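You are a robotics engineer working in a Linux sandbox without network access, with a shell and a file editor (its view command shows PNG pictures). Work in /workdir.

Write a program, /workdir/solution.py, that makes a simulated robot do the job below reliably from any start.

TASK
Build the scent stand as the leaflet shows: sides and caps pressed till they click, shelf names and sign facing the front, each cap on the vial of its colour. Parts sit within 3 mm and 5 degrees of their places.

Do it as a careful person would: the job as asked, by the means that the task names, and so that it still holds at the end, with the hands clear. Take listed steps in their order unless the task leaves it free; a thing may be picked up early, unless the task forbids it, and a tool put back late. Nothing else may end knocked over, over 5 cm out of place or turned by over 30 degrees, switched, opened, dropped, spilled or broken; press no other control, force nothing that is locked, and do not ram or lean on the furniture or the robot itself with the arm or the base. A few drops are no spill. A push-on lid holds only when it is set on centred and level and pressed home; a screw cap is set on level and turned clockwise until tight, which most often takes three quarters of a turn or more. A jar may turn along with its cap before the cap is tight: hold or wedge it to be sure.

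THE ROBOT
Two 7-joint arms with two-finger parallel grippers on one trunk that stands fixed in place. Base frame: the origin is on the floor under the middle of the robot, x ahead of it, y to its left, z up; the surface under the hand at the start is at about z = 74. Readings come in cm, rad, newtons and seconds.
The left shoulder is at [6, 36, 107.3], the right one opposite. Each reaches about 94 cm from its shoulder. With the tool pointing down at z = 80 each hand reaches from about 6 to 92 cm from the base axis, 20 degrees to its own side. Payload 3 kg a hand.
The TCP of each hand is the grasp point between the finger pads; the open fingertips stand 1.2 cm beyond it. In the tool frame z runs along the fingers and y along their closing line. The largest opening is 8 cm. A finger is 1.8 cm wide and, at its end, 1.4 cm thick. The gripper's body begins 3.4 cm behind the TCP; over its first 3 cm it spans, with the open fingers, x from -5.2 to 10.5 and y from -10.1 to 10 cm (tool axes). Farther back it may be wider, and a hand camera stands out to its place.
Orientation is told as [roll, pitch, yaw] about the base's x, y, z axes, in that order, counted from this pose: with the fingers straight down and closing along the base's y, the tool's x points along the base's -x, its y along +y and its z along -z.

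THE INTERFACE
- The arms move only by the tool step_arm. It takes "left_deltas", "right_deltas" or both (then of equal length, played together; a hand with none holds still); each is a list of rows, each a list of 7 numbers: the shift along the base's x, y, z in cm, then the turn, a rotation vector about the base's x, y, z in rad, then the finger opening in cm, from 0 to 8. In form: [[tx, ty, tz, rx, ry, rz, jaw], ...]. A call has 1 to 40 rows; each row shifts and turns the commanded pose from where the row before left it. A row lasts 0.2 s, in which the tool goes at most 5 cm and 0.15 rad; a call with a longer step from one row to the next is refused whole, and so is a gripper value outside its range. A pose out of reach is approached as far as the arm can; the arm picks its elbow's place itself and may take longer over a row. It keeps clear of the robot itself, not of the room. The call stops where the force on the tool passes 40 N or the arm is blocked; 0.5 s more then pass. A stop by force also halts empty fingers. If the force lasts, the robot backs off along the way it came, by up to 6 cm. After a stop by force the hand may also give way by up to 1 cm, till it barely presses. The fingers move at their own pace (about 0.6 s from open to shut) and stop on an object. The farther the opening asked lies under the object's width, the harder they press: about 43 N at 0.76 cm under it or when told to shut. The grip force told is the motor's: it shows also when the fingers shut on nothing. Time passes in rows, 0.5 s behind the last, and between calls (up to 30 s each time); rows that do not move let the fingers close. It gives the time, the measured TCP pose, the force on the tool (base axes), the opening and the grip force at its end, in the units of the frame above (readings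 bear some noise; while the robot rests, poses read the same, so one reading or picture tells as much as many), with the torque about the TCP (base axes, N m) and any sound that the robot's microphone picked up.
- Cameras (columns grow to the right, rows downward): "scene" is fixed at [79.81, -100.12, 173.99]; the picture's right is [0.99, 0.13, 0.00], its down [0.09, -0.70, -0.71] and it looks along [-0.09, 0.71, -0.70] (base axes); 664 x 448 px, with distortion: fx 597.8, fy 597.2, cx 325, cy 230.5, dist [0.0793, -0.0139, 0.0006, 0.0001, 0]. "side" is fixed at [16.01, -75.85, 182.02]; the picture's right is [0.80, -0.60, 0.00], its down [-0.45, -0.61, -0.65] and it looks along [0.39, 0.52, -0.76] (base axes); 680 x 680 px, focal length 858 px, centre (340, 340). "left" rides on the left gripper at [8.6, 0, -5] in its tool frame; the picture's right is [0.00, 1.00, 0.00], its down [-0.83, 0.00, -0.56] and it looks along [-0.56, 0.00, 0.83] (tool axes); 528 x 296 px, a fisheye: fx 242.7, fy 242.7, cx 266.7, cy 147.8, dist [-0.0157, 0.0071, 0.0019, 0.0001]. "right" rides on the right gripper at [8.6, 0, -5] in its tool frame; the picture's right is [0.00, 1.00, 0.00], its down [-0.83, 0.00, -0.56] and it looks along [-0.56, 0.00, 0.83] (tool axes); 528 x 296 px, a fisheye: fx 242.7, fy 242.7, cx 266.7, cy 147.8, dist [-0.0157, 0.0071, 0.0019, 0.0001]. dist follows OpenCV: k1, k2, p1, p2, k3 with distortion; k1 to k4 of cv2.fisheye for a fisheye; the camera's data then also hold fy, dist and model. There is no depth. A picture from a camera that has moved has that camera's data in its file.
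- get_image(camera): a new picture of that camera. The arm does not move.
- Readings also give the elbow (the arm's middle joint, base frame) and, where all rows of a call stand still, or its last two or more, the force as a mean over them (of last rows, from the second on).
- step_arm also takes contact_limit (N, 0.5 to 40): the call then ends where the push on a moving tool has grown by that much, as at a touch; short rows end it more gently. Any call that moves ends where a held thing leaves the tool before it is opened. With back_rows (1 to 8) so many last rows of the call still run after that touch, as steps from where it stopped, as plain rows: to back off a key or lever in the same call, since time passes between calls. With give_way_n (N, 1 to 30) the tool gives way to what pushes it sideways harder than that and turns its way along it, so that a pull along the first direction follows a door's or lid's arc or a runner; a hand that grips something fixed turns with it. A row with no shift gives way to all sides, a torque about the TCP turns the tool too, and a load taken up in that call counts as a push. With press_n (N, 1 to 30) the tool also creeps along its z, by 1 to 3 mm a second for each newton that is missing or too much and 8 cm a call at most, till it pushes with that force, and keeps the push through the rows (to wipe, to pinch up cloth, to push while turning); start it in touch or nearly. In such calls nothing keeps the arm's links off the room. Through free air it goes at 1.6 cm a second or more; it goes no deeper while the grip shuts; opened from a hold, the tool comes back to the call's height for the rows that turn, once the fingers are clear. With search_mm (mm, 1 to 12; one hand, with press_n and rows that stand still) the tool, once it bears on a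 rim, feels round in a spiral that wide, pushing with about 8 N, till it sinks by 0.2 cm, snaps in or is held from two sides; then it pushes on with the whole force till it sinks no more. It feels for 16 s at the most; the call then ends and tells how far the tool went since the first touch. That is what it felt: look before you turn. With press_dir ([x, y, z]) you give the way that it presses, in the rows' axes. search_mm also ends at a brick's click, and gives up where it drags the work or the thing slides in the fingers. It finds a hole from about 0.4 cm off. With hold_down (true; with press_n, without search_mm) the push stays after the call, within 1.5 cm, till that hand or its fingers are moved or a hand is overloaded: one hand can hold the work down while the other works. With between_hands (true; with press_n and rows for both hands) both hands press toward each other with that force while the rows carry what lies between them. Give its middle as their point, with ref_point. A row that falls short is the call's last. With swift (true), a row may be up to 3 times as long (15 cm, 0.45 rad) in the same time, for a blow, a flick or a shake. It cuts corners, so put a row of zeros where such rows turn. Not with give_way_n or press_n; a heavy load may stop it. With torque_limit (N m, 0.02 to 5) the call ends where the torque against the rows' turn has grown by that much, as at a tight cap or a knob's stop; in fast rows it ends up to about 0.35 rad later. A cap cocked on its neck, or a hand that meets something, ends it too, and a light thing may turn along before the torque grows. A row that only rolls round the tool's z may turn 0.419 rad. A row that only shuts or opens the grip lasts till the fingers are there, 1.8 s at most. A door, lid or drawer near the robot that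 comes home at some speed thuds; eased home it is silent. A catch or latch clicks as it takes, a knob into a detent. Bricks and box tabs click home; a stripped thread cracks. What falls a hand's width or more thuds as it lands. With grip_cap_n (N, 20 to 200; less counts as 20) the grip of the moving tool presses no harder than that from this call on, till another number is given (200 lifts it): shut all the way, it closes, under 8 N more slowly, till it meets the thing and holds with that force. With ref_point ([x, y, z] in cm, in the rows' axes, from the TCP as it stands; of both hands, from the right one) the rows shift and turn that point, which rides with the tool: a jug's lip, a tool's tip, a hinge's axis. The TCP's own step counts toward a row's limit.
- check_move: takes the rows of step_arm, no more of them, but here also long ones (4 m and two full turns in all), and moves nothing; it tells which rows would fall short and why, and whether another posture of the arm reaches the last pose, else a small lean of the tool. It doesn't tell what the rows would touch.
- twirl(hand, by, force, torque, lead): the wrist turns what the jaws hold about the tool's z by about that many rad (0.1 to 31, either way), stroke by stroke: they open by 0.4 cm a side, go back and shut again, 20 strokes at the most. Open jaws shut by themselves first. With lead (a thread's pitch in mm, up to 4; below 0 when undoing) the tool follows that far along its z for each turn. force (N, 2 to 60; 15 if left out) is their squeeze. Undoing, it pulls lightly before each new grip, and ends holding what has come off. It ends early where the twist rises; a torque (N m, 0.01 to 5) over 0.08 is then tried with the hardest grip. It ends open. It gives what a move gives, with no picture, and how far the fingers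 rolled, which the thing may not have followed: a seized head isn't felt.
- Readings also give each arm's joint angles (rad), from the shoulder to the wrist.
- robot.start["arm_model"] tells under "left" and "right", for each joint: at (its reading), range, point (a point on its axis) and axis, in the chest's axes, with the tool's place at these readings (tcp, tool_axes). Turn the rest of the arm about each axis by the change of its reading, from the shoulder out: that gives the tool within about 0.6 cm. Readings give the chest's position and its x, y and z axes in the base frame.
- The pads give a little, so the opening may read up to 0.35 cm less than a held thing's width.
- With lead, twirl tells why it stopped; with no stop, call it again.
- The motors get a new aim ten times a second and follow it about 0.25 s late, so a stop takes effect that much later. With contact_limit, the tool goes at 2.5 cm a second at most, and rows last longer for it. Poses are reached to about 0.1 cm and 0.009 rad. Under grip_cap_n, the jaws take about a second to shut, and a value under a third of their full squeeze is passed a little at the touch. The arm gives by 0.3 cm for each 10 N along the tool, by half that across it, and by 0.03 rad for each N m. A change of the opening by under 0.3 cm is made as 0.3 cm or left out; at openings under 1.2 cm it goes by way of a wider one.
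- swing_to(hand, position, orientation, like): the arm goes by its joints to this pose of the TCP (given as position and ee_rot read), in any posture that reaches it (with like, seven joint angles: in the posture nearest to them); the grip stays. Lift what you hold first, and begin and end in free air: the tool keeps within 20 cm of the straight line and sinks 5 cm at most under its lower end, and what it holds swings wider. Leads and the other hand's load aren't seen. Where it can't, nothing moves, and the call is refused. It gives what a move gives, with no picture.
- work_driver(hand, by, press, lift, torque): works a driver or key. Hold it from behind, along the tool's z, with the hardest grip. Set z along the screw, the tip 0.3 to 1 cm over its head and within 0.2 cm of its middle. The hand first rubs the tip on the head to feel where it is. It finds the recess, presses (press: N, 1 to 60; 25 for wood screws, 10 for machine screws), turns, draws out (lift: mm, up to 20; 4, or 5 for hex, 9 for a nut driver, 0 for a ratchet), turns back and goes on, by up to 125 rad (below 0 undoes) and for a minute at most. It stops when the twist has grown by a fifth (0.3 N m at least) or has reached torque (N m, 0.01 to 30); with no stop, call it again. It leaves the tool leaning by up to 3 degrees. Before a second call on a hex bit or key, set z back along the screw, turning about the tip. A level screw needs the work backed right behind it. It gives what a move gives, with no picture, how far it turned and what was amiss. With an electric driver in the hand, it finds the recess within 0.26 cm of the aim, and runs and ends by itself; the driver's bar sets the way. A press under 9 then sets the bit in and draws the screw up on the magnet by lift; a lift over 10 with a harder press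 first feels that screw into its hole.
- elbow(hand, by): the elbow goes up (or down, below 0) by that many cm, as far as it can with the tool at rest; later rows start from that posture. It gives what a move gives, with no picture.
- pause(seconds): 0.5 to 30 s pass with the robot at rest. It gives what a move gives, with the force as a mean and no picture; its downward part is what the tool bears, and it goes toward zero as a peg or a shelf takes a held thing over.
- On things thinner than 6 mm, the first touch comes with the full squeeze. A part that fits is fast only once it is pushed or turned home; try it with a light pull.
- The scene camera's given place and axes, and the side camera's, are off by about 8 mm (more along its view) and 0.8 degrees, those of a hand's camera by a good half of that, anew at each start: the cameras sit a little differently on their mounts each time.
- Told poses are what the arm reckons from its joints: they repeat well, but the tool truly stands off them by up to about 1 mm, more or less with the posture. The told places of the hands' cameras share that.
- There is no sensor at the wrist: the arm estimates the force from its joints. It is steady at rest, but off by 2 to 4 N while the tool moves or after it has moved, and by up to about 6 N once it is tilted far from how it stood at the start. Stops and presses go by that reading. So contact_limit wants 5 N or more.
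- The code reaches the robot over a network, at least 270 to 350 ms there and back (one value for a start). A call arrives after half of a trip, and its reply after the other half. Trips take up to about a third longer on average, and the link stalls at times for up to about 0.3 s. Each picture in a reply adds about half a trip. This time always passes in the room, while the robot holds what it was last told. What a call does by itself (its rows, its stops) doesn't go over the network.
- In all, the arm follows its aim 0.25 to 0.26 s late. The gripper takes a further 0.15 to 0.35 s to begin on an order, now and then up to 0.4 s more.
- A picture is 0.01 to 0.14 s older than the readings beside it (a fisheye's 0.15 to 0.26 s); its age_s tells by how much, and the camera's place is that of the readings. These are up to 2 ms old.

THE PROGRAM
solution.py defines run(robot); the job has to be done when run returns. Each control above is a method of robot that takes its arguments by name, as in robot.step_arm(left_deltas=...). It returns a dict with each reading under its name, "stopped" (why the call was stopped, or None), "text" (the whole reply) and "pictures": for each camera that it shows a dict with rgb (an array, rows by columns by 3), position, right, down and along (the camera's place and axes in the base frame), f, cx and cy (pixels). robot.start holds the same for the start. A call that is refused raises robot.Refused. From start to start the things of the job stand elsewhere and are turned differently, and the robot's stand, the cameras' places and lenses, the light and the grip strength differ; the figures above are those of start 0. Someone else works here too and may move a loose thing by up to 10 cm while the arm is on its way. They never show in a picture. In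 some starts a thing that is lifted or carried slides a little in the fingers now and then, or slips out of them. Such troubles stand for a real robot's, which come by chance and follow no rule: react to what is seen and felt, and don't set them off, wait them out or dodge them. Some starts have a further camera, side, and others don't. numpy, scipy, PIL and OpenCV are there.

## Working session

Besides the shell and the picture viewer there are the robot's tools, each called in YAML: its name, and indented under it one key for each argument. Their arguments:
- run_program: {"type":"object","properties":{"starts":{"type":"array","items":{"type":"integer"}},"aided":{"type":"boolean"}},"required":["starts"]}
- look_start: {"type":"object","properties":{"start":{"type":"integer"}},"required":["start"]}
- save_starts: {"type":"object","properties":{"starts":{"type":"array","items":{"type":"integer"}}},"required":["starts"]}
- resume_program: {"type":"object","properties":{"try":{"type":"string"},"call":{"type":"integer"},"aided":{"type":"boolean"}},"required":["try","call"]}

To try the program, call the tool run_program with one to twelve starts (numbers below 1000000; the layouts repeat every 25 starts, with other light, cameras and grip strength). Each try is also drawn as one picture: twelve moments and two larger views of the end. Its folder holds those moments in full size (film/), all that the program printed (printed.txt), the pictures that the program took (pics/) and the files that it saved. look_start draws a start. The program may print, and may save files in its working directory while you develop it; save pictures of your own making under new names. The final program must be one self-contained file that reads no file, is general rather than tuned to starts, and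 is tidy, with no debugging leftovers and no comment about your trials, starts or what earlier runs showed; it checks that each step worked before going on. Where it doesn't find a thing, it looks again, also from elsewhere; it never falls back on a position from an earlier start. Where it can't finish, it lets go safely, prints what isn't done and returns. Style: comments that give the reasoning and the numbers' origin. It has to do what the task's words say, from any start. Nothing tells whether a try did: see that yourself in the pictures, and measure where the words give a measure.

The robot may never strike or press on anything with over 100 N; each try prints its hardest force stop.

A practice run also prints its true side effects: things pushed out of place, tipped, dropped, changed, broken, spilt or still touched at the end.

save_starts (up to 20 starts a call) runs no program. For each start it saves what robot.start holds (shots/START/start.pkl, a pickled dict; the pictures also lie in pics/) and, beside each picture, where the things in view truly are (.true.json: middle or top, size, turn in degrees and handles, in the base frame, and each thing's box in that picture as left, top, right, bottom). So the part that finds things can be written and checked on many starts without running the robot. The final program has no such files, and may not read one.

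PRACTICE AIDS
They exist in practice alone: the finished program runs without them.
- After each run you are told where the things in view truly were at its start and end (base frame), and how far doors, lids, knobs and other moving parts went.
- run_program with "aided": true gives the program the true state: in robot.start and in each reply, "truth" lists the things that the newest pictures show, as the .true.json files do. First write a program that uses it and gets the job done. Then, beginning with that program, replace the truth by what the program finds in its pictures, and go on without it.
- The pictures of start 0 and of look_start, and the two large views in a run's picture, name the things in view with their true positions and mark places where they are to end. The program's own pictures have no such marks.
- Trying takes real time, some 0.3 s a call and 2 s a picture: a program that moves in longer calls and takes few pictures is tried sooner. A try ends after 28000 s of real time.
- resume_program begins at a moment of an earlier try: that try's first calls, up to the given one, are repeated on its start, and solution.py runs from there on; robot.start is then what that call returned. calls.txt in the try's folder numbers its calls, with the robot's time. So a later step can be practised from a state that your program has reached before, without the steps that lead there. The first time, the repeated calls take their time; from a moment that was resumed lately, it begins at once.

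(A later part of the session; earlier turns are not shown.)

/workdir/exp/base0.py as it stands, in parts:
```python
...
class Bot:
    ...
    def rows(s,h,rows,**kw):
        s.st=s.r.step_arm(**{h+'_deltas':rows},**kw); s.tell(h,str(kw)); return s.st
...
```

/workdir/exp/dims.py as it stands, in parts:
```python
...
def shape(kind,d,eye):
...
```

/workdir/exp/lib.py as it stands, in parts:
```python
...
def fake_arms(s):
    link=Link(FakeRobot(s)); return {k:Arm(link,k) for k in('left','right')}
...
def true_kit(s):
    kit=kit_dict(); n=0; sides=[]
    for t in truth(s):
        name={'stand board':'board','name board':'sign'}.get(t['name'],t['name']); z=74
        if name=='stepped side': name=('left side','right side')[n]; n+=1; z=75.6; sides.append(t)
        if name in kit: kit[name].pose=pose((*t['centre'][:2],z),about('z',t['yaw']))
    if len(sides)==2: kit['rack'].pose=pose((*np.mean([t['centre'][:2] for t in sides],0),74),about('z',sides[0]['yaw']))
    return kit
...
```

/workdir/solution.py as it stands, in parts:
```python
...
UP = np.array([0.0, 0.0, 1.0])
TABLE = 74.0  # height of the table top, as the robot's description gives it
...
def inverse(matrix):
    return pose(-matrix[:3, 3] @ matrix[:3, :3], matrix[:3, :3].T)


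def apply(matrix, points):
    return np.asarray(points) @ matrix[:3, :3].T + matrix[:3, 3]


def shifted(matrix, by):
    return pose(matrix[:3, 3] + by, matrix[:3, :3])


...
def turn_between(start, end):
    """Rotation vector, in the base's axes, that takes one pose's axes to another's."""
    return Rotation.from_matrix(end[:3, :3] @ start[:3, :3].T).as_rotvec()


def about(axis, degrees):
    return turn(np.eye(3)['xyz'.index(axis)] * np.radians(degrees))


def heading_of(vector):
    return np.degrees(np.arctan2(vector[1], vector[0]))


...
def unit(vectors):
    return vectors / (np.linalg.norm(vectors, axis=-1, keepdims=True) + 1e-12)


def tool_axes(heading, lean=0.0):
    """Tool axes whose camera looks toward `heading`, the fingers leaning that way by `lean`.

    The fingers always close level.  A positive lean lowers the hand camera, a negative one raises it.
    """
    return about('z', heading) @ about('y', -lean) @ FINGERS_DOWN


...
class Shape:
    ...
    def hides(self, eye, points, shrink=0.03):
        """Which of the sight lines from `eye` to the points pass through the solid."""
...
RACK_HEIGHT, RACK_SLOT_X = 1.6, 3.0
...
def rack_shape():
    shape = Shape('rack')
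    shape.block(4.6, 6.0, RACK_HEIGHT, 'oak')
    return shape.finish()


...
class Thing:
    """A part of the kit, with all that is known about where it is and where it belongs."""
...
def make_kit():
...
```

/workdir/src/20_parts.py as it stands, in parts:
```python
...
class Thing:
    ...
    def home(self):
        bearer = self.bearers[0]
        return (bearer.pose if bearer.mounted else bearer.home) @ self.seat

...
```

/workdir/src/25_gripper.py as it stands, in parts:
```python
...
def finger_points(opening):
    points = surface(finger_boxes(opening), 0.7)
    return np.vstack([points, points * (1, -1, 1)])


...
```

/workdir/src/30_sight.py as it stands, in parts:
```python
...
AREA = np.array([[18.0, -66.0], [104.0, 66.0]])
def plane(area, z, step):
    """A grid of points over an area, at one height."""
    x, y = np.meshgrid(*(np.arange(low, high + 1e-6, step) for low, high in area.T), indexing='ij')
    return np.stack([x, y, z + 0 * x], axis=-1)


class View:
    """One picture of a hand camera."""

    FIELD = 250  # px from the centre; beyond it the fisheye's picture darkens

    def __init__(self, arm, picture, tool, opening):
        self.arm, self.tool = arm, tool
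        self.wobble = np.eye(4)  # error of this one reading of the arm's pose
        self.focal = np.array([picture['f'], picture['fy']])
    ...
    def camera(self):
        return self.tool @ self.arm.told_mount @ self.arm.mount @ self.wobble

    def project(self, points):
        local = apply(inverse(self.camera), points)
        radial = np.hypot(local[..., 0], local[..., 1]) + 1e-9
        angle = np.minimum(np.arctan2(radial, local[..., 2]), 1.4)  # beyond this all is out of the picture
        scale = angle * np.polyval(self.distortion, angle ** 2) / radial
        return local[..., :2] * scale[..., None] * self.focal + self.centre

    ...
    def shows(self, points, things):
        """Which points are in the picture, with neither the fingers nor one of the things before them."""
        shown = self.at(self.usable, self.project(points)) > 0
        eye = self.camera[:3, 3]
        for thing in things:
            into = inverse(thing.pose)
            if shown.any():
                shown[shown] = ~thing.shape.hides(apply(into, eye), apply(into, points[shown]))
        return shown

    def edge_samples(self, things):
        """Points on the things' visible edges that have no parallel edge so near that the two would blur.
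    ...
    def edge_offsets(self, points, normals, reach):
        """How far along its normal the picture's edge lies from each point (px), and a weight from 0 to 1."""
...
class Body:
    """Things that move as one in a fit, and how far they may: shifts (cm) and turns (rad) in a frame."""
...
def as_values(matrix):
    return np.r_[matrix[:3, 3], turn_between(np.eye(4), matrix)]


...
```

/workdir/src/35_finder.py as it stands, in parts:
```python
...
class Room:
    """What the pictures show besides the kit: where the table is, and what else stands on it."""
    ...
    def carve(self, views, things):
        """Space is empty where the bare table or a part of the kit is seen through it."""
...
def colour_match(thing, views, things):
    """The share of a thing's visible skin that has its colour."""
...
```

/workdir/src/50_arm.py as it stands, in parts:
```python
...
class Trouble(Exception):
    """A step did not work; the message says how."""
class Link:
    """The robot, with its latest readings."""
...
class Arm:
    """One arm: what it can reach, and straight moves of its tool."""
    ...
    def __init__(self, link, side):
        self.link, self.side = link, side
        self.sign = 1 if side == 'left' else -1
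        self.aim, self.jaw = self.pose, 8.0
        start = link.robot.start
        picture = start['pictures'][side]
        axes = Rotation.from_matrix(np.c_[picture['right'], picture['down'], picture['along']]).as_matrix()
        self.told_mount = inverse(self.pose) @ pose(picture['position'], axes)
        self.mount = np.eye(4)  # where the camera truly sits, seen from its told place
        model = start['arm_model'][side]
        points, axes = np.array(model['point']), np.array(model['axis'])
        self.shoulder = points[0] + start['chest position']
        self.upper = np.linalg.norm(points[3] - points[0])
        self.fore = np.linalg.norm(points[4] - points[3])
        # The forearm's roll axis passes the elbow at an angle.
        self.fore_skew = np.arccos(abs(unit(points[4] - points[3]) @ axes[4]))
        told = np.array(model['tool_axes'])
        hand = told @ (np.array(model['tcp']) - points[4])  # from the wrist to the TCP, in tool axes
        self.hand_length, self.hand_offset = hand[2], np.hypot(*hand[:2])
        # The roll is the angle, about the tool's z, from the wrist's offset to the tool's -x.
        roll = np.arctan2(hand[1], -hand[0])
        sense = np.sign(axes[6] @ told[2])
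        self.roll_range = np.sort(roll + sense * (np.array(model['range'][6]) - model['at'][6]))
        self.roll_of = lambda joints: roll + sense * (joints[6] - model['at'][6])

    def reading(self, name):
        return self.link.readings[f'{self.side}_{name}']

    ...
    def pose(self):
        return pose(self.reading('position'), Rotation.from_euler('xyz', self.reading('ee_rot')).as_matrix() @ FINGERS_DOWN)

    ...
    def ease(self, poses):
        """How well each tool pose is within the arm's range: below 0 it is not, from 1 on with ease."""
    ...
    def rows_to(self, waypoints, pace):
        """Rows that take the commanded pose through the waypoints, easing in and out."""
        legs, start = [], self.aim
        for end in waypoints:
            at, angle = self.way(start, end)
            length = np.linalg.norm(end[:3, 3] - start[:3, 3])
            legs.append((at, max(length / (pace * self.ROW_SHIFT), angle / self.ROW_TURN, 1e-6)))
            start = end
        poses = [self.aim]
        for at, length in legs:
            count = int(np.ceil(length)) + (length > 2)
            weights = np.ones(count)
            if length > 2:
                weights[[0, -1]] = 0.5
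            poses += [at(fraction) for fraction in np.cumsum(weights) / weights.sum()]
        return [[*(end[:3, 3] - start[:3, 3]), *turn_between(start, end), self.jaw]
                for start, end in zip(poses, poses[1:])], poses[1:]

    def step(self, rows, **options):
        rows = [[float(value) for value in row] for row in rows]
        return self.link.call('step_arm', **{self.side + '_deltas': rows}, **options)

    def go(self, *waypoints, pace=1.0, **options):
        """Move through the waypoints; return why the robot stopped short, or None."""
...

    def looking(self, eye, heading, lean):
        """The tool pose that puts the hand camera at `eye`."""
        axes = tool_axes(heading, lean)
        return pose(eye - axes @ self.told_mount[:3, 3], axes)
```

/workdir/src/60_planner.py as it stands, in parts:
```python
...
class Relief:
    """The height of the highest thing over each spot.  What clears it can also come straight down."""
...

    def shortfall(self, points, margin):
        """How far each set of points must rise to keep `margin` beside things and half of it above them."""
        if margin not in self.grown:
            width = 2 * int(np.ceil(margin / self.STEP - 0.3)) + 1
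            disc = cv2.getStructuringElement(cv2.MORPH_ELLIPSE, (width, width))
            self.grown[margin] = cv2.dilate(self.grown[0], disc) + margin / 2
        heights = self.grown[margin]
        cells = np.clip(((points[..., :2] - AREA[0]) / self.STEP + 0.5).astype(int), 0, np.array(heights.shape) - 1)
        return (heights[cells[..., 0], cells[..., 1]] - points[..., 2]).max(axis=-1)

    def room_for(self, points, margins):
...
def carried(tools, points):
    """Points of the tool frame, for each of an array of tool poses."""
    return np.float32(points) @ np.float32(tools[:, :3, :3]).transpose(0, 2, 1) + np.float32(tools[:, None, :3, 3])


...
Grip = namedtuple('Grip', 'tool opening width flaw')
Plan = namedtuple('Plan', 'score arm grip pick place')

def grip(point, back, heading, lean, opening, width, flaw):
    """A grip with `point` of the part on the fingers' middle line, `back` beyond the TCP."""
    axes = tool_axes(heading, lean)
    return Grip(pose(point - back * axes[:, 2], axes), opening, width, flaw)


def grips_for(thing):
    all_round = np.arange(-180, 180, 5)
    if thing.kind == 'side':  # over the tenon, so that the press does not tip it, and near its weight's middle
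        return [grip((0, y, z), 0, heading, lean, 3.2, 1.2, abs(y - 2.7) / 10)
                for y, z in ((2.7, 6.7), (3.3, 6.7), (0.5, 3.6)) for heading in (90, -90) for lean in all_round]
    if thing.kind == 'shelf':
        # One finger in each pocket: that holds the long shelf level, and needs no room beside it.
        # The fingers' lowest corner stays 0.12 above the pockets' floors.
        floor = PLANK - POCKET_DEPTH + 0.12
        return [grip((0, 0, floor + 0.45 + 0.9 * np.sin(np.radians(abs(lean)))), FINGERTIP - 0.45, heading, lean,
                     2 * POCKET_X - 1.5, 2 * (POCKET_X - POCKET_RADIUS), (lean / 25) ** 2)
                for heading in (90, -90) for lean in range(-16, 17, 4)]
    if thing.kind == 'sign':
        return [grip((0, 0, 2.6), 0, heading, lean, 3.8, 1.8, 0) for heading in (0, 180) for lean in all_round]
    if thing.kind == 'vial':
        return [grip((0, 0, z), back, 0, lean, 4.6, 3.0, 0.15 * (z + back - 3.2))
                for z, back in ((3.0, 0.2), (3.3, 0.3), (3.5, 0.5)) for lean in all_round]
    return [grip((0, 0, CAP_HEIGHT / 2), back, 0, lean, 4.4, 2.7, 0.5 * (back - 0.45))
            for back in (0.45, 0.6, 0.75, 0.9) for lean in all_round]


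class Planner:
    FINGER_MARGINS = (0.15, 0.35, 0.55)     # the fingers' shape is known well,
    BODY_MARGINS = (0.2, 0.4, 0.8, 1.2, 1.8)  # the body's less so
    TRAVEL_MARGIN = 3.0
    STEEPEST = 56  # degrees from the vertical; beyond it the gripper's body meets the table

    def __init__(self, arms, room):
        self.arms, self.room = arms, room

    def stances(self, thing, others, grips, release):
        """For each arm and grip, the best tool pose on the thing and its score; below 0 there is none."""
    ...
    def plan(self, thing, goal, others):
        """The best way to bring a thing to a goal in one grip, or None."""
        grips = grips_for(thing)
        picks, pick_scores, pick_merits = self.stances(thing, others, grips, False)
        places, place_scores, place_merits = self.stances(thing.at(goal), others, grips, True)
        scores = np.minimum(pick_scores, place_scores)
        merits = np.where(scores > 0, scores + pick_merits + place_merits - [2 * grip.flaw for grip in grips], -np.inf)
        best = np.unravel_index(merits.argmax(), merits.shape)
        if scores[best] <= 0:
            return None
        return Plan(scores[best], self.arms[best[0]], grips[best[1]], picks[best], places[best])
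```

```bash
cd /workdir; python - <<'E'
s=open('src/60_planner.py').read()
s=s.replace('''    if thing.kind == 'side':  # over the tenon, so that the press does not tip it, and near its weight's middle
        return [grip((0, y, z), 0, heading, lean, 3.2, 1.2, abs(y - 2.7) / 10)
                for y, z in ((2.7, 6.7), (3.3, 6.7), (0.5, 3.6)) for heading in (90, -90) for lean in all_round]
''','''    if thing.kind == 'side':
        # Best is the third step: it is over the tenon, so a press does not tip the side, and near the
        # middle of its weight.  The second step and the post leave the arm more freedom.
        return [grip((0, y, z), 0, heading, lean, 3.2, 1.2, flaw)
                for y, z, flaw in ((2.7, 6.8, 0), (-2.4, 3.8, 0.25), (7.8, 12.4, 0.45))
                for heading in (90, -90) for lean in all_round]
''')
s=s.replace('''        return [grip((0, 0, 2.6), 0, heading, lean, 3.8, 1.8, 0) for heading in (0, 180) for lean in all_round]''',
'''        return [grip((0, 0, z), 0, heading, lean, 3.8, 1.8, 0.15 * (z - 2.4))
                for z in (2.4, 3.0, 3.6) for heading in (0, 180) for lean in all_round]''')
s=s.rstrip()+'''

    def staging(self, thing, others, others_then, home):
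        """The best way to set a thing down on a free spot, from which it can later go home; or None."""
        grips = grips_for(thing)
        picks, places = self.stances(thing, others, grips, False), self.stances(thing.at(home), others_then, grips, True)
        relief = Relief(self.room, others + others_then + [thing])
        free = ndimage.distance_transform_edt(relief.grown[0] == 0) * Relief.STEP
        open_air = ndimage.distance_transform_edt(relief.grown[0] < TABLE + 5) * Relief.STEP
        spots = plane(np.array([[30, -40], [70, 40]]), TABLE, 2.5).reshape(-1, 3)
        spots = np.array([pose(spot, about('z', yaw)) for spot in spots for yaw in ([0] if thing.round else range(0, 360, 45))])
        feet = carried(spots, thing.shape.skin[::7])
        cells = tuple(np.moveaxis(relief.cells(feet), -1, 0))
        fits = (free[cells].min(axis=1) > 2) & self.room.over_table(feet, 4).all(axis=1)
        # Roomy spots first, and of those the ones in front of the robot and near the thing's home.
        cost = (np.linalg.norm(spots[:, :2, 3] - (home[:2, 3] + (40, 0)) / 2, axis=1) / 4
                - np.minimum(free[cells].min(axis=1), 5) - np.minimum(open_air[cells].min(axis=1), 12) / 2)
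        best = None
        for spot in spots[fits][np.argsort(cost[fits])][:200:3]:
            there = self.join(grips, picks, self.stances(thing.at(spot), others, grips, True))
            onward = there and self.join(grips, self.stances(thing.at(spot), others_then, grips, False), places)
            if onward and (best is None or min(there.score, onward.score) > best.score):
                best = there._replace(score=min(there.score, onward.score), goal=spot)
                if best.score > 0.9 * min(picks[1].max(), places[1].max(), 0.8):
                    break
        return best

    def route(self, arm, goal, things, load):
        """Waypoints that take the tool over everything to `goal`, or to as near above it as is clear."""
        at, _ = arm.way(arm.aim, goal)
        tools = np.array([at(fraction) for fraction in np.linspace(0, 1, 41)])
        points = carried(tools, np.vstack([BODY_POINTS, finger_points(arm.jaw), load]))
        rise = np.maximum(Relief(self.room, things).shortfall(points, self.TRAVEL_MARGIN),
                          TABLE + self.TRAVEL_MARGIN - points[..., 2].min(axis=1))
        heights = tools[:, 2, 3] + np.maximum(rise, 0)
        corners = [0]
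        while corners[-1] < len(tools) - 1:  # a taut string over the heights
            rest = heights[corners[-1] + 1:] - heights[corners[-1]]
            slopes = rest / np.arange(1, len(rest) + 1)
            corners.append(corners[-1] + 1 + np.flatnonzero(slopes > slopes.max() - 0.03)[-1])
        return [shifted(tools[k], (heights[k] - tools[k, 2, 3]) * UP) for k in corners]

    def viewpoint(self, points, things, arms, distances, normal=None, unlike=()):
        """The arm and tool pose that see some points best: near, unhidden, and face on to `normal`.

        The view is kept apart from the earlier views in `unlike`.
        """
        middle, relief = points.mean(axis=0), Relief(self.room, things)
        best = 0, None, None
        for arm in arms:
            tools = np.array([arm.looking(middle - distance * tool_axes(heading, lean) @ arm.sight, heading, lean)
                              for heading in range(0, 360, 20) for lean in (-25, -10, 5, 20) for distance in distances])
            tools = tools[arm.ease(tools) > 0.6]
            clear = relief.shortfall(carried(tools, np.vstack([BODY_POINTS, finger_points(8)])), self.TRAVEL_MARGIN) < 0
            for tool in tools[clear]:
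                eye = apply(tool, arm.told_mount[:3, 3])
                merit = (1 if normal is None else unit(eye - middle) @ normal) / np.linalg.norm(eye - middle)
                for view in unlike:
                    merit *= min(1, np.linalg.norm(turn_between(view.tool, tool)) / 1.8 + 0.05)
                if merit > best[0]:
                    merit *= 0.05 + 0.95 * unhidden(eye, points, things).mean() ** 2
                    best = max(best, (merit, arm, tool), key=lambda option: option[0])
        if best[1] is None:
            raise Trouble('no camera can get a view of it')
        return best[1:]


'''
s=s.replace('''        picks, pick_scores, pick_merits = self.stances(thing, others, grips, False)
        places, place_scores, place_merits = self.stances(thing.at(goal), others, grips, True)
        scores =''','''        plan = self.join(grips, self.stances(thing, others, grips, False), self.stances(thing.at(goal), others, grips, True))
        return plan and plan._replace(goal=goal)

    def join(self, grips, at_pick, at_place):
        (picks, pick_scores, pick_merits), (places, place_scores, place_merits) = at_pick, at_place
        scores =''').replace("picks[best], places[best])","picks[best], places[best], None)").replace("'score arm grip pick place'","'score arm grip pick place goal'")
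s=s.replace('''        heights = self.grown[margin]
        cells = np.clip(((points[..., :2] - AREA[0]) / self.STEP + 0.5).astype(int), 0, np.array(heights.shape) - 1)
        return (heights[cells[..., 0], cells[..., 1]] - points[..., 2]).max(axis=-1)
''','''        cells = self.cells(points)
        return (self.grown[margin][cells[..., 0], cells[..., 1]] - points[..., 2]).max(axis=-1)
''').replace('''    def shortfall(''','''    def cells(self, points):
        return np.clip(((points[..., :2] - AREA[0]) / self.STEP + 0.5).astype(int), 0, np.array(self.grown[0].shape) - 1)

    def shortfall(''').replace("BODY_MARGINS = (0.2, 0.4, 0.8, 1.2, 1.8)","BODY_MARGINS = (0.2, 0.4, 0.6, 1.0, 1.6)")
open('src/60_planner.py','w').write(s)
s=open('src/30_sight.py').read()
s=s.replace('''        shown = self.at(self.usable, self.project(points)) > 0
        eye = self.camera[:3, 3]
        for thing in things:
            into = inverse(thing.pose)
            if shown.any():
                shown[shown] = ~thing.shape.hides(apply(into, eye), apply(into, points[shown]))
        return shown
''','''        shown = self.at(self.usable, self.project(points)) > 0
        shown[shown] = unhidden(self.camera[:3, 3], points[shown], things)
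        return shown
''').replace('''class View:''','''def unhidden(eye, points, things):
    """Which points are seen from `eye` past all the things."""
    seen = np.ones(len(points), bool)
    sights = unit(points - eye)
    for thing in things:
        toward, into = thing.middle - eye, inverse(thing.pose)
        near = seen & (toward @ toward - np.maximum(sights @ toward, 0) ** 2 < thing.shape.radius ** 2)
        if near.any():
            seen[near] = ~thing.shape.hides(apply(into, eye), apply(into, points[near]))
    return seen


class View:''')
open('src/30_sight.py','w').write(s)
s=open('src/50_arm.py').read()
s=s.replace("        self.mount = np.eye(4)  #","        self.sight = unit(self.told_mount[:3, 2] - 0.1 * self.told_mount[:3, 1])  # a little away from the fingers\n        self.mount = np.eye(4)  #")
open('src/50_arm.py','w').write(s)
E
cat > src/70_scene.py <<'E'
# ---------------------------------------------------------------------------
# Keeping track of the scene
# ---------------------------------------------------------------------------

class Scene:
    """The things on the table, and the moves that the arms make to look at them."""

    PARK = (28, 58, 112)  # beside the trunk, high above the table, clear of the other arm
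    # Camera place, heading and lean for the left hand; the right hand's are their mirror images.
    # Together they see all of AREA from above, and its middle from four sides.
    SURVEY = (((50, 22, 118), 0, -22), ((40, 2, 104), 10, 8), ((64, -6, 106), 75, -8),
              ((62, 42, 108), -70, -2), ((80, 12, 112), -165, -12))
    FOUND = 0.3  # least quality of a search that counts; wrong things reach about 0.25

    def __init__(self, robot):
        self.link = Link(robot)
        self.arms = [Arm(self.link, side) for side in ('right', 'left')]
        self.board, self.parts = make_kit()
        self.rack = Thing('rack', rack_shape())
        self.room = self.planner = None

    def things(self, *without):
        return [thing for thing in [self.board, self.rack] + self.parts if thing.pose is not None and thing not in without]

    @property
    def stand(self):
        return [thing for thing in self.things() if thing.mounted]

    def parking(self, arm):
        return pose(np.multiply(self.PARK, (1, arm.sign, 1)), tool_axes(0))

    def move(self, arm, *waypoints, **options):
        """Move the tool and what it holds; any stop on the way is trouble."""
        stopped = arm.go(*waypoints, **options)
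        arm.carry_along()
        if stopped:
            raise Trouble(f'the {arm.side} arm stopped ({stopped})')

    def travel(self, arm, goal):
        """Go over everything to `goal`, or to as near above it as is clear; the other arm makes way."""
        for other in self.arms:
            if other is not arm and other.load is None:
                self.park(other)
        self.fly(arm, goal)

    def fly(self, arm, goal):
        load = apply(arm.hold, arm.load.shape.skin) if arm.load else np.zeros((0, 3))
        if self.planner:
            waypoints = self.planner.route(arm, goal, self.things(arm.load), load)
        else:  # nothing is known of the table yet: keep well above it
            waypoints = [shifted(arm.aim, max(0, 106 - arm.aim[2, 3]) * UP), goal]
        self.move(arm, *waypoints, pace=0.7 if arm.load else 1)

    def park(self, arm):
        if np.linalg.norm(arm.aim[:3, 3] - self.parking(arm)[:3, 3]) > 1:
            self.fly(arm, self.parking(arm))

    def look(self, arm):
        picture = self.link.robot.get_image(camera=arm.side)['pictures'][arm.side]
        return View(arm, picture, arm.pose, arm.reading('opening'))

    def look_at(self, points, distances, arms=None, **wishes):
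        arm, tool = self.planner.viewpoint(points, self.things(), arms or self.arms, distances, **wishes)
        arm.jaw = 8.0
        self.travel(arm, tool)
        return self.look(arm)

    def survey(self):
        """Find the whole kit, and learn how the hand cameras sit on their mounts."""
        views = []
        for arm in self.arms:
            for eye, heading, lean in self.SURVEY:
                self.travel(arm, arm.looking(np.multiply(eye, (1, arm.sign, 1)), heading * arm.sign, lean))
                views.append(self.look(arm))
        self.room = Room(views)
        # The large flat parts come first: the cameras' first correction rests on them.
        planks = [self.board] + [part for part in self.parts if part.kind == 'shelf']
        for thing in planks:
            self.find(thing, views)
        self.calibrate(views)
        self.find_sides(views)
        for thing in self.parts:
            if thing.pose is None:
                self.find(thing, views)
        self.calibrate(views)
        self.room.carve(views, self.things())
        self.planner = Planner(self.arms, self.room)
        if self.board.pose is None:
            self.seek(self.board, np.r_[AREA.mean(axis=0), TABLE])
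        # Near views from all sides tell a camera's offset from that of the things it sees.
        near = []
        for arm in self.arms:
            for _ in range(3):
                near.append(self.look_at(self.board.middle[None] + UP, (20, 24), [arm],
                                         unlike=[view for view in near if view.arm is arm]))
        self.calibrate(views + near)
        for thing in self.things():
            if thing.shape.mark:
                self.turn_to_front(thing, near)
        self.calibrate(views + near)
        self.room.carve(near, self.things())

    def calibrate(self, views):
        bodies = [Body([thing], ON_TABLE) for thing in self.things()]
        fit(views, bodies, self.things(), (8, 6, 4, 3, 2.5), calibrate=True)

    def find(self, thing, views, rests=(pose(TABLE * UP),), **options):
        if search(thing, views, self.room, self.things(thing), rests, **options) < self.FOUND:
            thing.pose = None
        return thing.pose is not None

    def find_sides(self, views):
        """The sides stand in a rack, and are found more surely together with it."""
        loaded = Thing('rack', rack_shape(loaded=True))
        if self.find(loaded, views):
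            self.rack.pose = loaded.pose
            # The side next to the board is taken first, so that it is out of the way of the other.
            places = [loaded.pose @ pose((x, 0, RACK_HEIGHT)) for x in (-RACK_SLOT_X, RACK_SLOT_X)]
            for side, place in zip(self.parts, sorted(places, key=lambda place: place[1, 3])):
                side.pose = place

    def turn_to_front(self, thing, views):
        """The board, the shelves and the sign look alike from both ends: their marks tell the front."""
        ways = [thing, thing.at(thing.pose @ pose(axes=about('z', 180)))]
        low, high, normal = thing.shape.mark
        for attempt in range(4):
            (front, front_seen), (back, back_seen) = (mark_contrast(way, views, self.things()) for way in ways)
            if min(front_seen, back_seen) > 5 and max(front, back) > 1.6 * min(front, back):
                break
            way = ways[back_seen < front_seen if attempt < 2 else attempt % 2]
            points = apply(way.pose, np.linspace(low, high, 15))
            views.append(self.look_at(points, (20, 25, 31), normal=way.pose[:3, :3] @ normal))
        if back > front:
            thing.pose = ways[1].pose

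    def is_there(self, thing, body, views):
        return body.support > 0.5 and colour_match(thing, views, self.things()) > 0.2

    def seek(self, thing, around):
        """Look for a thing that is not where it was thought to be."""
        raise Trouble(f'the {thing.name} is not to be found')


E
cat > src/80_job.py <<'E'
# ---------------------------------------------------------------------------
# The job
# ---------------------------------------------------------------------------

class Job(Scene):
    HOVER = 6.0       # a part is looked at from at least this far above its grip
    TOUCH = 7.0       # N; the arm's force estimate is off by up to 4 N while it moves
    NEAR_SLACK = (0.4, 0.4, 0.08, 0.002, 0.002, 0.03)  # told tool heights are off by up to 0.1 cm
    HELD_SLACK = (0.25, 0.05, 0.15, 0.008, 0.03, 0.015)  # in tool axes: the pads leave x, z and a turn about y
    NEAR_REACHES = (12, 7, 4, 3)

    def make_room(self):
        """Set aside the parts that the growing stand would put out of the gripper's reach."""
        for index, part in enumerate(self.parts):
            then = self.things(*self.parts[:index + 1]) + [earlier.at(earlier.home) for earlier in self.parts[:index]]
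            now, later = (self.planner.stances(part, others, grips_for(part), False)[1].max()
                          for others in (self.things(part), then))
            if later < min(0.5, now):
                plan = self.planner.staging(part, self.things(part), then, part.home)
                if plan:
                    self.take(part, plan)
                    self.set_down(part, plan)

    def mount(self, part):
        for _ in range(3):
            plan = self.planner.plan(part, part.home, self.things(part))
            detour = None if plan and plan.score > 0.35 else self.planner.staging(part, self.things(part), self.things(part), part.home)
            if detour and (not plan or detour.score > plan.score + 0.15):
                self.take(part, detour)
                self.set_down(part, detour)
            elif plan:
                self.take(part, plan)
                self.insert(part, plan)
                return
            else:
                raise Trouble('no way')

    def take(self, thing, plan):
        arm, believed = plan.arm, thing.pose
        arm.jaw = 8.0
        self.travel(arm, shifted(plan.pick, self.HOVER * UP))
        view, body = self.look(arm), Body([thing], self.NEAR_SLACK)
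        fit([view], [body], self.things(), self.NEAR_REACHES)
        if not self.is_there(thing, body, [view]):
            raise Trouble(f'the {thing.name} is not where it was')
        thing.pose[2, 3] = believed[2, 3] + (thing.pose[2, 3] - believed[2, 3]) / 2
        tool = thing.pose @ inverse(believed) @ plan.pick
        arm.set_jaw(plan.grip.opening)
        self.move(arm, shifted(tool, (arm.aim[2, 3] - tool[2, 3]) * UP), shifted(tool, self.HOVER * UP), pace=0.3)
        self.move(arm, tool, pace=0.3, contact_limit=self.TOUCH)
        opening = arm.set_jaw(0)
        if not -0.45 < opening - plan.grip.width < 0.2:
            raise Trouble(f'the fingers missed the {thing.name}')
        arm.load, arm.hold = thing, inverse(arm.aim) @ thing.pose
        arm.hold[1, 3] -= apply(arm.hold, thing.shape.middle)[1]  # the fingers have centred it
        self.move(arm, shifted(arm.aim, 2.5 * UP), pace=0.25)

    def aimed(self, arm, goal):
        """The tool pose that brings what the arm holds to `goal`; a round thing keeps its spin."""
        if arm.load.round:
            goal = goal @ pose(axes=about('z', heading_of((inverse(goal) @ arm.aim @ arm.hold)[:3, 0])))
        return goal @ inverse(arm.hold)

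    def see_load(self, arm, view, bodies):
        """Fit what the arm holds, together with other bodies, to a picture."""
        arm.load.pose = view.tool @ arm.hold
        held = Body([arm.load], self.HELD_SLACK, view.tool)
        fit([view], [held] + bodies, self.things(), self.NEAR_REACHES)
        arm.hold = inverse(view.tool) @ arm.load.pose
        return held

    def set_down(self, thing, plan):
        arm = plan.arm
        self.travel(arm, shifted(plan.place, 3 * UP))
        self.see_load(arm, self.look(arm), [])
        tool = self.aimed(arm, plan.goal)
        self.move(arm, shifted(tool, 3 * UP), pace=0.3)
        arm.go(shifted(tool, -0.15 * UP), pace=0.3, contact_limit=self.TOUCH)
        arm.carry_along()
        self.let_go(arm, plan.grip)
        thing.pose = plan.goal
        fit([self.look(arm)], [Body([thing], ON_TABLE)], self.things(), self.NEAR_REACHES)

    def let_go(self, arm, grip):
        arm.set_jaw(grip.width + 1.2 if arm.load.kind != 'shelf' else grip.opening)
        arm.load = None
        self.move(arm, shifted(arm.aim, 3 * UP), pace=0.3)
        self.move(arm, shifted(arm.aim, (self.HOVER - 2) * UP), pace=0.5)
        arm.set_jaw(8.0)

    def insert(self, part, plan):
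        arm = plan.arm
        self.travel(arm, shifted(plan.place, (part.depth + 2) * UP))
        for _ in range(3):
            view = self.look(arm)
            stand = Body(self.stand, self.NEAR_SLACK)
            self.see_load(arm, view, [stand])
            if part.round:  # a vial has play in its pocket, a shelf on its pegs
                fit([view], [Body(part.bearers, (0.08, 0.08, 0.03, 0.002, 0.002, 0.005))], self.things(), (4, 3))
            tool = self.aimed(arm, part.home)
            above = shifted(tool, (arm.aim[2, 3] - tool[2, 3]) * UP)
            error = np.linalg.norm(above[:3, 3] - arm.aim[:3, 3]) + 10 * np.linalg.norm(turn_between(arm.aim, above))
            self.move(arm, above, pace=0.3)
            if error < 0.5:
                break
        self.move(arm, shifted(tool, (part.depth + 2) * UP), pace=0.3)
        arm.go(shifted(tool, -0.2 * UP), pace=0.3, contact_limit=self.TOUCH)
        heard = ''
        if arm.pose[2, 3] - tool[2, 3] > 0.55 * part.depth:
            heard = arm.press(10, search_mm=4)
        if part.clicks:
            for force in (15, 22, 30):
                if 'snap' not in heard:
                    heard = arm.press(force)
        self.let_go(arm, plan.grip)
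        part.pose, part.mounted = part.home, True
        view = self.look(arm)
        fit([view], [Body(self.stand, self.NEAR_SLACK)], self.things(), self.NEAR_REACHES)
        fit([view], [Body([part.at(part.pose)], (0.2, 0.2, 0.2, 0.02, 0.02, 0.02))], self.things(part), ())

    def work(self):
        self.survey()
        self.make_room()
        for part in self.parts:
            self.mount(part)
        for arm in self.arms:
            self.park(arm)


def run(robot):
    Job(robot).work()
E
python - <<'E'
s=open('/workdir/src/50_arm.py').read()
s=s.replace("        self.aim, self.jaw = self.pose, 8.0\n","        self.aim, self.jaw = self.pose, 8.0  # as last commanded\n        self.load = self.hold = None         # what the hand holds, and its pose in the tool frame\n")
s=s.replace('''    def looking(self''','''    def carry_along(self):
        if self.load:
            self.load.pose = self.aim @ self.hold

    def set_jaw(self, opening):
        """Open or shut the fingers, and give the opening that they come to."""
        self.jaw = opening
        self.step([[0] * 6 + [opening]])
        return self.reading('opening')

    def press(self, force, **options):
        """Push straight down with a force (N), and give what the robot tells of it."""
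        reply = self.step([[0] * 6 + [self.jaw]] * 6, press_n=force, press_dir=[0, 0, -1], **options)
        self.aim = self.pose
        return reply['text']

    def looking(self''')
s=s.replace('''            legs.append((at, max(length / (pace * self.ROW_SHIFT), angle / self.ROW_TURN, 1e-6)))
            start = end
''','''            if length > 0.02 or angle > 0.001:
                legs.append((at, max(length / (pace * self.ROW_SHIFT), angle / self.ROW_TURN)))
                start = end
''')
open('/workdir/src/50_arm.py','w').write(s)
E
cat > exp/trace.py <<'E'


# ======================= development tracing (not part of the final program) =======================
import pickle, time, traceback, re, os
_log=open('log.txt','w',buffering=1); _S={'job':None,'n':0,'calls':0}
def _say(*a):
    t=_S['job'].link.readings.get('t',0) if _S['job'] else 0
    print('%6.1f c%d'%(t,_S['calls']),*a,file=_log)
def _f(x,n=2): return '['+' '.join('%.*f'%(n,v) for v in np.ravel(x))+']'
def _hl(T): return 'h%.0f l%.0f'%(heading_of(np.cross(T[:3,1],UP)),np.degrees(np.arcsin(np.clip(-T[2,0],-1,1))))
_call=Link.call
def _tcall(self,control,**a):
    _S['calls']+=1; r=_call(self,control,**a); side='left' if 'left_deltas' in a or a.get('hand')=='left' else 'right'
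    opts={k:v for k,v in a.items() if 'deltas' not in k and k!='press_dir'}; heard=re.findall(r'heard:[^\n]*',r['text']); rows=np.array(a.get(side+'_deltas',[[0]*7]))
    if opts or r['stopped'] or heard or not rows[:,:6].any():
        _say('    ',side[0],opts or '',_f(r[side+'_position']),'F',_f(r[side+'_contact_force'],1),'open',r[side+'_opening'],r['stopped'] or '',*heard,*re.findall(r'went since[^\n]*',r['text']))
    return r
Link.call=_tcall
def _overlay(v,things,scale=2):
    im=cv2.resize(v.rgb*(0.6+0.4*v.usable[...,None]).astype(np.float32),None,fx=scale,fy=scale,interpolation=cv2.INTER_CUBIC)
    P,N,I=v.edge_samples(things)
    if len(P):
        off,w=v.edge_offsets(P,N,2.5)
        for u,o,ww in zip((v.project(P)+.5)*scale-.5,off,w): cv2.circle(im,(int(round(u[0])),int(round(u[1]))),1,(0,255,0) if abs(o)<1 and ww>.1 else (255,0,255),-1)
    return np.ascontiguousarray(np.clip(im,0,255).astype(np.uint8)[:,:,::-1])
_look=Scene.look
def _tlook(self,arm):
    _S['calls']+=1; v=_look(self,arm); v.number=_S['calls']
    _S.setdefault('looks',{})[v.number]=dict(side=arm.side,tool=v.tool,aim=arm.aim,opening=arm.reading('opening'),mount=arm.told_mount@arm.mount,poses={t.name:t.pose.copy() for t in self.things()},mounted=[t.name for t in self.stand],load=arm.load and arm.load.name,hold=arm.hold)
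    return v
Scene.look=_tlook
_fit=fit
def fit(views,bodies,things,reaches,calibrate=False):
    _fit(views,bodies,things,reaches,calibrate)
    if len(views)==1 and reaches and not _S.get('quiet'):
        v=views[0]; _say('   fit',v.number,*['%s%s %s %s s%.2f n%d'%(b.things[0].name,'+'*(len(b.things)>1),_f(b.moved[:3]),_f(np.degrees(b.moved[3:]),1),b.support,b.samples) for b in bodies])
        cv2.imwrite('fit%03d.jpg'%v.number,_overlay(v,things),[1,88])
_search=search
def search(thing,*a,**k):
    _S['quiet']=True; q=_search(thing,*a,**k); _S['quiet']=False
    if q<.55 or _S['job'].planner: _say('  search',thing.name,'%.2f'%q,thing.pose is not None and _f(thing.middle,1)+' up'+_f(thing.pose[2,:3],1))
    return q
_mc=mark_contrast
def mark_contrast(thing,*a):
    r=_mc(thing,*a); _S.setdefault('mc',{}).setdefault(thing.name,[]).append('%.2f(%.0f)'%r); return r
def _wrap(cls,name):
    f=getattr(cls,name,None)
    if f is None: return
    def g(self,*a,**k):
        d=[x.name if isinstance(x,Thing) else '%s %.2f %s > %s grip%s'%(x.arm.side,x.score,_hl(x.pick),_hl(x.place),_f(x.grip.tool[:3,3],1)) if isinstance(x,Plan) else '' for x in a]
        _say(name,*d)
        try: return f(self,*a,**k)
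        except Trouble as e: _say('!!',name,type(e).__name__,e); raise
        finally:
            if name=='survey':
                _say(_S.get('mc'),[_f(as_values(a.mount),3) for a in self.arms]); _say({t.name:_f(t.middle[:2],1)+'%.0f'%heading_of(t.pose[:3,0]) for t in self.things()})
    setattr(cls,name,g)
for _n in 'survey take set_down insert seek push_home hand_over inspect'.split(): _wrap(Job,_n)
_init=Job.__init__
def _tinit(self,robot): _init(self,robot); _S['job']=self
Job.__init__=_tinit
_run=run
def run(robot):
    t0=time.time()
    try: _run(robot)
    except Exception: _say(traceback.format_exc()); print(traceback.format_exc()[-300:])
    finally:
        j=_S['job']; pickle.dump(dict(looks=_S.get('looks'),clutter=j.room and j.room.clutter,inland=j.room and j.room.inland),open('looks.pkl','wb'))
        _say('real %.0f s'%(time.time()-t0))
E
cat > build.sh <<'E'
#!/bin/sh
cd /workdir; if [ "$1" = final ]; then cat src/*.py > solution.py; else cat src/*.py exp/trace.py > solution.py; fi; python -m py_compile solution.py && wc -l solution.py
E
chmod +x build.sh; ./build.sh; cat > exp/t_plan.py <<'E'
from exp.lib import *
class R:
    clutter=np.full((87,133),74.)
    def over_table(p,m): return p[...,0]>R.edge+m
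for s in map(int,sys.argv[1:]):
    arms=fake_arms(s); kit=true_kit(s); P=Planner(list(arms.values()),R); T=[t for t in kit.values() if t.pose is not None]; out=[]; t0=time.time()
    R.edge=kit['pink shelf'].pose[0,3]+7-61; parts=T[2:]
    def n(t): return t.name[:2]+t.kind[:3]
    for i,t in enumerate(parts):
        O=[o for o in T if o is not t]; then=[o for o in T if o not in parts[:i+1]]+[e.at(e.home) for e in parts[:i]]
        now,later=(P.stances(t,o,grips_for(t),False)[1].max() for o in(O,then))
        if later<min(.5,now):
            p=P.staging(t,O,then,t.home); out.append('early %s %.2f>%.2f %s'%(n(t),later,now,p and '%.2f(%.0f,%.0f)'%(p.score,*p.goal[:2,3])))
            if p: t.pose=p.goal
    for t in parts:
        O=[o for o in T if o is not t]; p=P.plan(t,t.home,O)
        if p is None or p.score<=.35:
            d=P.staging(t,O,O,t.home); out.append('%s:%s via %s'%(n(t),p and '%.2f'%p.score,d and '%.2f'%d.score))
        elif p.score<.55 or p.grip.flaw>.2 and t.kind=='side': out.append('%s:%s%.2f%s'%(n(t),p.arm.side[0],p.score,'f%.2f'%p.grip.flaw if t.kind=='side' else ''))
        t.pose=t.home; t.mounted=True
    b=kit['board'].pose; print(s,round(heading_of(b[:3,0])),*out,'%.0fs'%(time.time()-t0),sep=' | ')
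E
python -m exp.t_plan $(seq 0 12) > /tmp/a.txt & python -m exp.t_plan $(seq 13 24) > /tmp/b.txt; wait; cat /tmp/a.txt /tmp/b.txt
```

```text
1492 solution.py
0 | -90 | early pishe -1.00>0.37 0.37(48,-5) | early sisig -1.00>1.00 0.93(40,-5) | lesid:l0.80f0.25 | risid:l0.80f0.25 | crshe:None via 0.60 | 10s
1 | -88 | early sisig -1.00>0.33 0.33(48,-5) | lesid:l1.00f0.25 | risid:l0.79f0.25 | pishe:None via None | crshe:0.27 via 0.69 | 11s
2 | 161 | lesid:0.01 via 0.94 | risid:l1.00f0.45 | pishe:None via None | sisig:None via None | orvia:r0.52 | revia:0.33 via 1.00 | 12s
3 | -90 | early sisig -1.00>0.33 0.33(50,0) | lesid:l1.00f0.25 | risid:l1.00f0.25 | pishe:None via None | crshe:l0.40 | 10s
4 | -92 | early sisig -1.00>1.00 1.00(32,2) | lesid:l1.00f0.45 | risid:l1.00f0.45 | 9s
5 | 177 | lesid:l1.00f0.25 | risid:l1.00f0.25 | crshe:None via 0.80 | sisig:r0.40 | 9s
6 | -13 | lesid:l1.00f0.25 | risid:l1.00f0.25 | 9s
7 | -95 | early sisig -1.00>1.00 1.00(40,-2) | lesid:l1.00f0.25 | risid:l1.00f0.25 | crshe:None via 0.80 | 10s
8 | -86 | early sisig -1.00>1.00 1.00(48,0) | lesid:l1.00f0.45 | risid:l1.00f0.25 | pishe:None via None | crshe:None via 0.80 | 11s
9 | -93 | early sisig -1.00>0.67 0.67(40,-2) | lesid:l1.00f0.45 | risid:l0.86f0.25 | crshe:None via 0.73 | 10s
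10 | -94 | early sisig 0.20>0.33 0.33(45,-5) | lesid:l1.00f0.25 | pishe:0.32 via 0.32 | 10s
11 | -90 | lesid:l1.00f0.45 | crshe:None via 0.80 | 10s
12 | 12 | crshe:l0.40 | 9s
13 | -89 | early sisig -1.00>1.00 0.76(45,2) | lesid:l1.00f0.45 | risid:l0.89f0.25 | pishe:None via None | crshe:l0.40 | 10s
14 | -92 | early sisig -1.00>1.00 0.95(40,-2) | crshe:0.20 via 0.80 | 10s
15 | -88 | early pishe -1.00>0.63 0.63(45,-2) | early sisig -1.00>1.00 1.00(52,-2) | lesid:l1.00f0.45 | risid:l1.00f0.25 | crshe:None via 0.80 | 10s
16 | -85 | early sisig -1.00>0.80 0.67(40,5) | 13s
17 | -90 | early pishe -1.00>0.44 0.44(42,2) | early sisig -1.00>1.00 0.93(35,-2) | lesid:l1.00f0.25 | crshe:None via 0.80 | 10s
18 | -91 | early sisig -1.00>1.00 1.00(40,-5) | lesid:l1.00f0.45 | risid:l0.80f0.25 | crshe:None via 0.80 | 10s
19 | -89 | early pishe 0.20>0.40 0.40(42,-2) | early sisig -1.00>0.67 0.67(50,-2) | lesid:l1.00f0.25 | 8s
20 | -4 | early sisig -1.00>1.00 0.80(38,15) | pishe:None via None | 10s
21 | -8 | early sisig -1.00>1.00 1.00(32,8) | 9s
22 | -92 | early sisig -1.00>0.33 0.33(38,0) | lesid:l1.00f0.25 | risid:l1.00f0.25 | 10s
23 | -85 | crshe:0.20 via 0.80 | sisig:None via None | 12s
24 | -82 | early sisig -1.00>1.00 0.91(40,2) | pishe:0.31 via 0.31 | crshe:0.20 via 0.80 | 10s
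```

```bash
cd /workdir; wc -l src/*; python - <<'E'
s=open('src/60_planner.py').read()
s=s.replace("for heading in (90, -90) for lean in range(-16, 17, 4)]","for heading in (90, -90) for lean in range(-32, 33, 4)]").replace("(lean / 25) ** 2)","(lean / 35) ** 2)")
s=s.replace('''        return [grip((0, 0, z), 0, heading, lean, 3.8, 1.8, 0.15 * (z - 2.4))
                for z in (2.4, 3.0, 3.6) for''','''        return [grip((x, 0, z), 0, heading, lean, 3.2, 1.8, 0.15 * (z - 2.4) + (x / 7) ** 2)
                for x in (-6, -3, 0, 3, 6) for z in (2.4, 3.0, 3.6) for''')
s=s.replace("(-2.4, 3.8, 0.25), (7.8, 12.4, 0.45)","(-2.4, 3.8, 0.45), (7.8, 12.4, 0.7)")
open('src/60_planner.py','w').write(s)
E
python -m exp.t_plan 1 2 3 8 10 12 > /tmp/a.txt & python -m exp.t_plan 13 20 22 23 24 4 > /tmp/b.txt; wait; cat /tmp/a.txt /tmp/b.txt; python - <<'E'
from exp.lib import *
for s in (2,23,1):
    k=true_kit(s); print(s,{n:(t.pose[:2,3].tolist(),round(heading_of(t.pose[:3,0]))) for n,t in k.items() if t.kind in('sign','board') or n=='pink shelf'})
E
```

```text
   83 src/10_geometry.py
  260 src/20_parts.py
   40 src/25_gripper.py
  259 src/30_sight.py
  140 src/35_finder.py
  174 src/50_arm.py
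  193 src/60_planner.py
  143 src/70_scene.py
  131 src/80_job.py
 1423 total
1 | -88 | early pishe 0.10>0.52 0.52(48,-2) | early sisig -1.00>1.00 0.80(55,-2) | crshe:0.27 via 0.69 | 11s
2 | 161 | early pishe -1.00>0.34 0.34(42,-2) | early sisig -1.00>1.00 0.86(48,-22) | lesid:0.01 via 0.80 | orvia:r0.52 | revia:0.33 via 1.00 | 10s
3 | -90 | early pishe -1.00>0.40 0.40(48,-2) | early sisig -1.00>1.00 0.83(40,-2) | risid:l1.00f0.45 | crshe:l0.40 | 10s
8 | -86 | early pishe -1.00>0.43 0.43(45,-2) | early sisig -1.00>1.00 1.00(52,0) | crshe:None via 0.80 | 10s
10 | -94 | early pishe 0.32>1.00 0.92(42,-5) | 10s
12 | 12 | crshe:l0.40 | 9s
13 | -89 | early pishe -1.00>0.12 0.12(45,5) | early sisig -1.00>1.00 0.80(45,-18) | crshe:l0.40 | 10s
20 | -4 | pishe:None via None | 10s
22 | -92 | early sisig 0.33>1.00 0.98(38,0) | lesid:l1.00f0.45 | 11s
23 | -85 | early sisig -1.00>1.00 1.00(42,0) | crshe:0.20 via 0.79 | 11s
24 | -82 | early pishe 0.31>0.80 0.80(38,2) | early sisig -1.00>1.00 1.00(45,2) | crshe:0.20 via 0.97 | 11s
4 | -92 | lesid:l1.00f0.70 | risid:l1.00f0.70 | 10s
2 {'board': ([67.2, -3.0], 161), 'pink shelf': ([86.5, -5.2], -90), 'sign': ([73.2, -18.8], 180)}
23 {'board': ([63.6, -3.1], -85), 'pink shelf': ([81.3, -3.0], -90), 'sign': ([65.1, -17.7], -178)}
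1 {'board': ([70.0, -8.7], -88), 'pink shelf': ([87.3, -8.7], -89), 'sign': ([72.0, -23.0], -180)}
```

```bash
cd /workdir; ./build.sh
```

```text
1492 solution.py
```

run_program:
  starts: [0]

```text
start 0: the program ran to its end; ended at 115 s after 36 calls; force stops 0; side effects: none; picture: runs/006_start0/film.png
truly, at the start (base frame, cm): stand board middle [69.0, -7.9, 74.9], turned -90.0 degrees; brown shelf middle [72.7, 15.9, 74.9], turned -6.0 degrees; orange vial middle [84.2, -35.1, 76.9], turned 39.0 degrees; blue vial middle [73.8, -29.5, 76.9], turned -98.0 degrees; pink shelf middle [84.4, -8.1, 74.9], turned -81.0 degrees; red vial middle [73.8, -41.8, 76.9], turned 14.0 degrees; purple vial middle [82.8, -45.2, 76.9], turned -31.0 degrees; cream shelf middle [72.7, 7.6, 74.9], turned -1.0 degrees; yellow vial middle [75.3, -35.4, 76.9], turned -23.0 degrees; green vial middle [85.4, -29.1, 76.9], turned 17.0 degrees; name board middle [77.7, -23.2, 76.1], turned 175.0 degrees; stepped side middle [64.4, 29.9, 82.5], turned -90.0 degrees; stepped side middle [64.4, 23.9, 82.5], turned -90.0 degrees; orange cap middle [49.9, -28.2, 74.9], turned -100.0 degrees; blue cap middle [68.6, -42.3, 74.9], turned -96.0 degrees; red cap middle [67.7, -29.6, 74.9], turned 60.0 degrees
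truly, at the end (base frame, cm): stand board middle [69.0, -7.9, 74.9], turned -90.0 degrees; brown shelf middle [72.7, 15.9, 74.9], turned -6.0 degrees; orange vial middle [84.2, -35.1, 76.9], turned 39.0 degrees; blue vial middle [73.8, -29.5, 76.9], turned -98.0 degrees; pink shelf middle [84.4, -8.1, 74.9], turned -81.0 degrees; red vial middle [73.8, -41.8, 76.9], turned 14.0 degrees; purple vial middle [82.8, -45.2, 76.9], turned -31.0 degrees; cream shelf middle [72.7, 7.6, 74.9], turned -1.0 degrees; yellow vial middle [75.3, -35.4, 76.9], turned -23.0 degrees; green vial middle [85.4, -29.1, 76.9], turned 17.0 degrees; name board middle [77.7, -23.2, 76.1], turned 175.0 degrees; stepped side middle [64.4, 29.9, 82.5], turned -90.0 degrees; stepped side middle [64.4, 23.9, 82.5], turned -90.0 degrees; orange cap middle [49.9, -28.2, 74.9], turned -100.0 degrees; blue cap middle [68.6, -42.3, 74.9], turned -96.0 degrees; red cap middle [67.7, -29.6, 74.9], turned 60.0 degrees
ear)
    ~~~~~~~~~~~~~~~~~~^^^^^^^^^^^^^
  File "solution.py", line 1279, in turn_to_front
    way = ways[back_seen < front_seen if attempt < 2 else attempt % 2]
          ~~~~^^^^^^^^^^^^^^^^^^^^^^^^^^^^^^^^^^^^^^^^^^^^^^^^^^^^^^^^
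TypeError: list indices must be integers or slices, not numpy.bool
```

```bash
cd /workdir; sed -i 's/way = ways\[back_seen < front_seen if attempt < 2 else attempt % 2\]/way = ways[int(back_seen < front_seen) if attempt < 2 else attempt % 2]/' src/70_scene.py; ./build.sh; head -20 runs/006_start0/log.txt | cut -c1-300
```

```text
1492 solution.py
   0.0 c0 survey
 114.1 c36 {'board': ['0.06(13)', '0.43(13)'], 'brown shelf': ['0.00(0)', '0.23(6)']} ['[-0.086 0.232 0.085 -0.003 -0.005 0.002]', '[-0.206 0.549 0.718 -0.005 0.002 0.008]']
 114.1 c36 {'board': '[69.0 -8.0]-90', 'rack': '[64.4 26.8]-90', 'left side': '[64.4 23.9]-90', 'right side': '[64.4 29.9]-90', 'brown shelf': '[72.7 16.0]174', 'pink shelf': '[84.5 -8.1]99', 'cream shelf': '[72.7 7.6]-2', 'sign': '[77.7 -23.3]175', 'orange vial': '[84.3 -35.2]0', 'blue vial': '[73.
 114.1 c36 Traceback (most recent call last):
  File "solution.py", line 1488, in run
    try: _run(robot)
         ~~~~^^^^^^^
  File "solution.py", line 1423, in run
    Job(robot).work()
    ~~~~~~~~~~~~~~~^^
  File "solution.py", line 1414, in work
    self.survey()
    ~~~~~~~~~~~^^
  File "solution.py", line 1475, in g
    try: return f(self,*a,**k)
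                ~^^^^^^^^^^^^^
  File "solution.py", line 1248, in survey
    self.turn_to_front(thing, near)
    ~~~~~~~~~~~~~~~~~~^^^^^^^^^^^^^
  File "solution.py", line 1279, in turn_to_front
```

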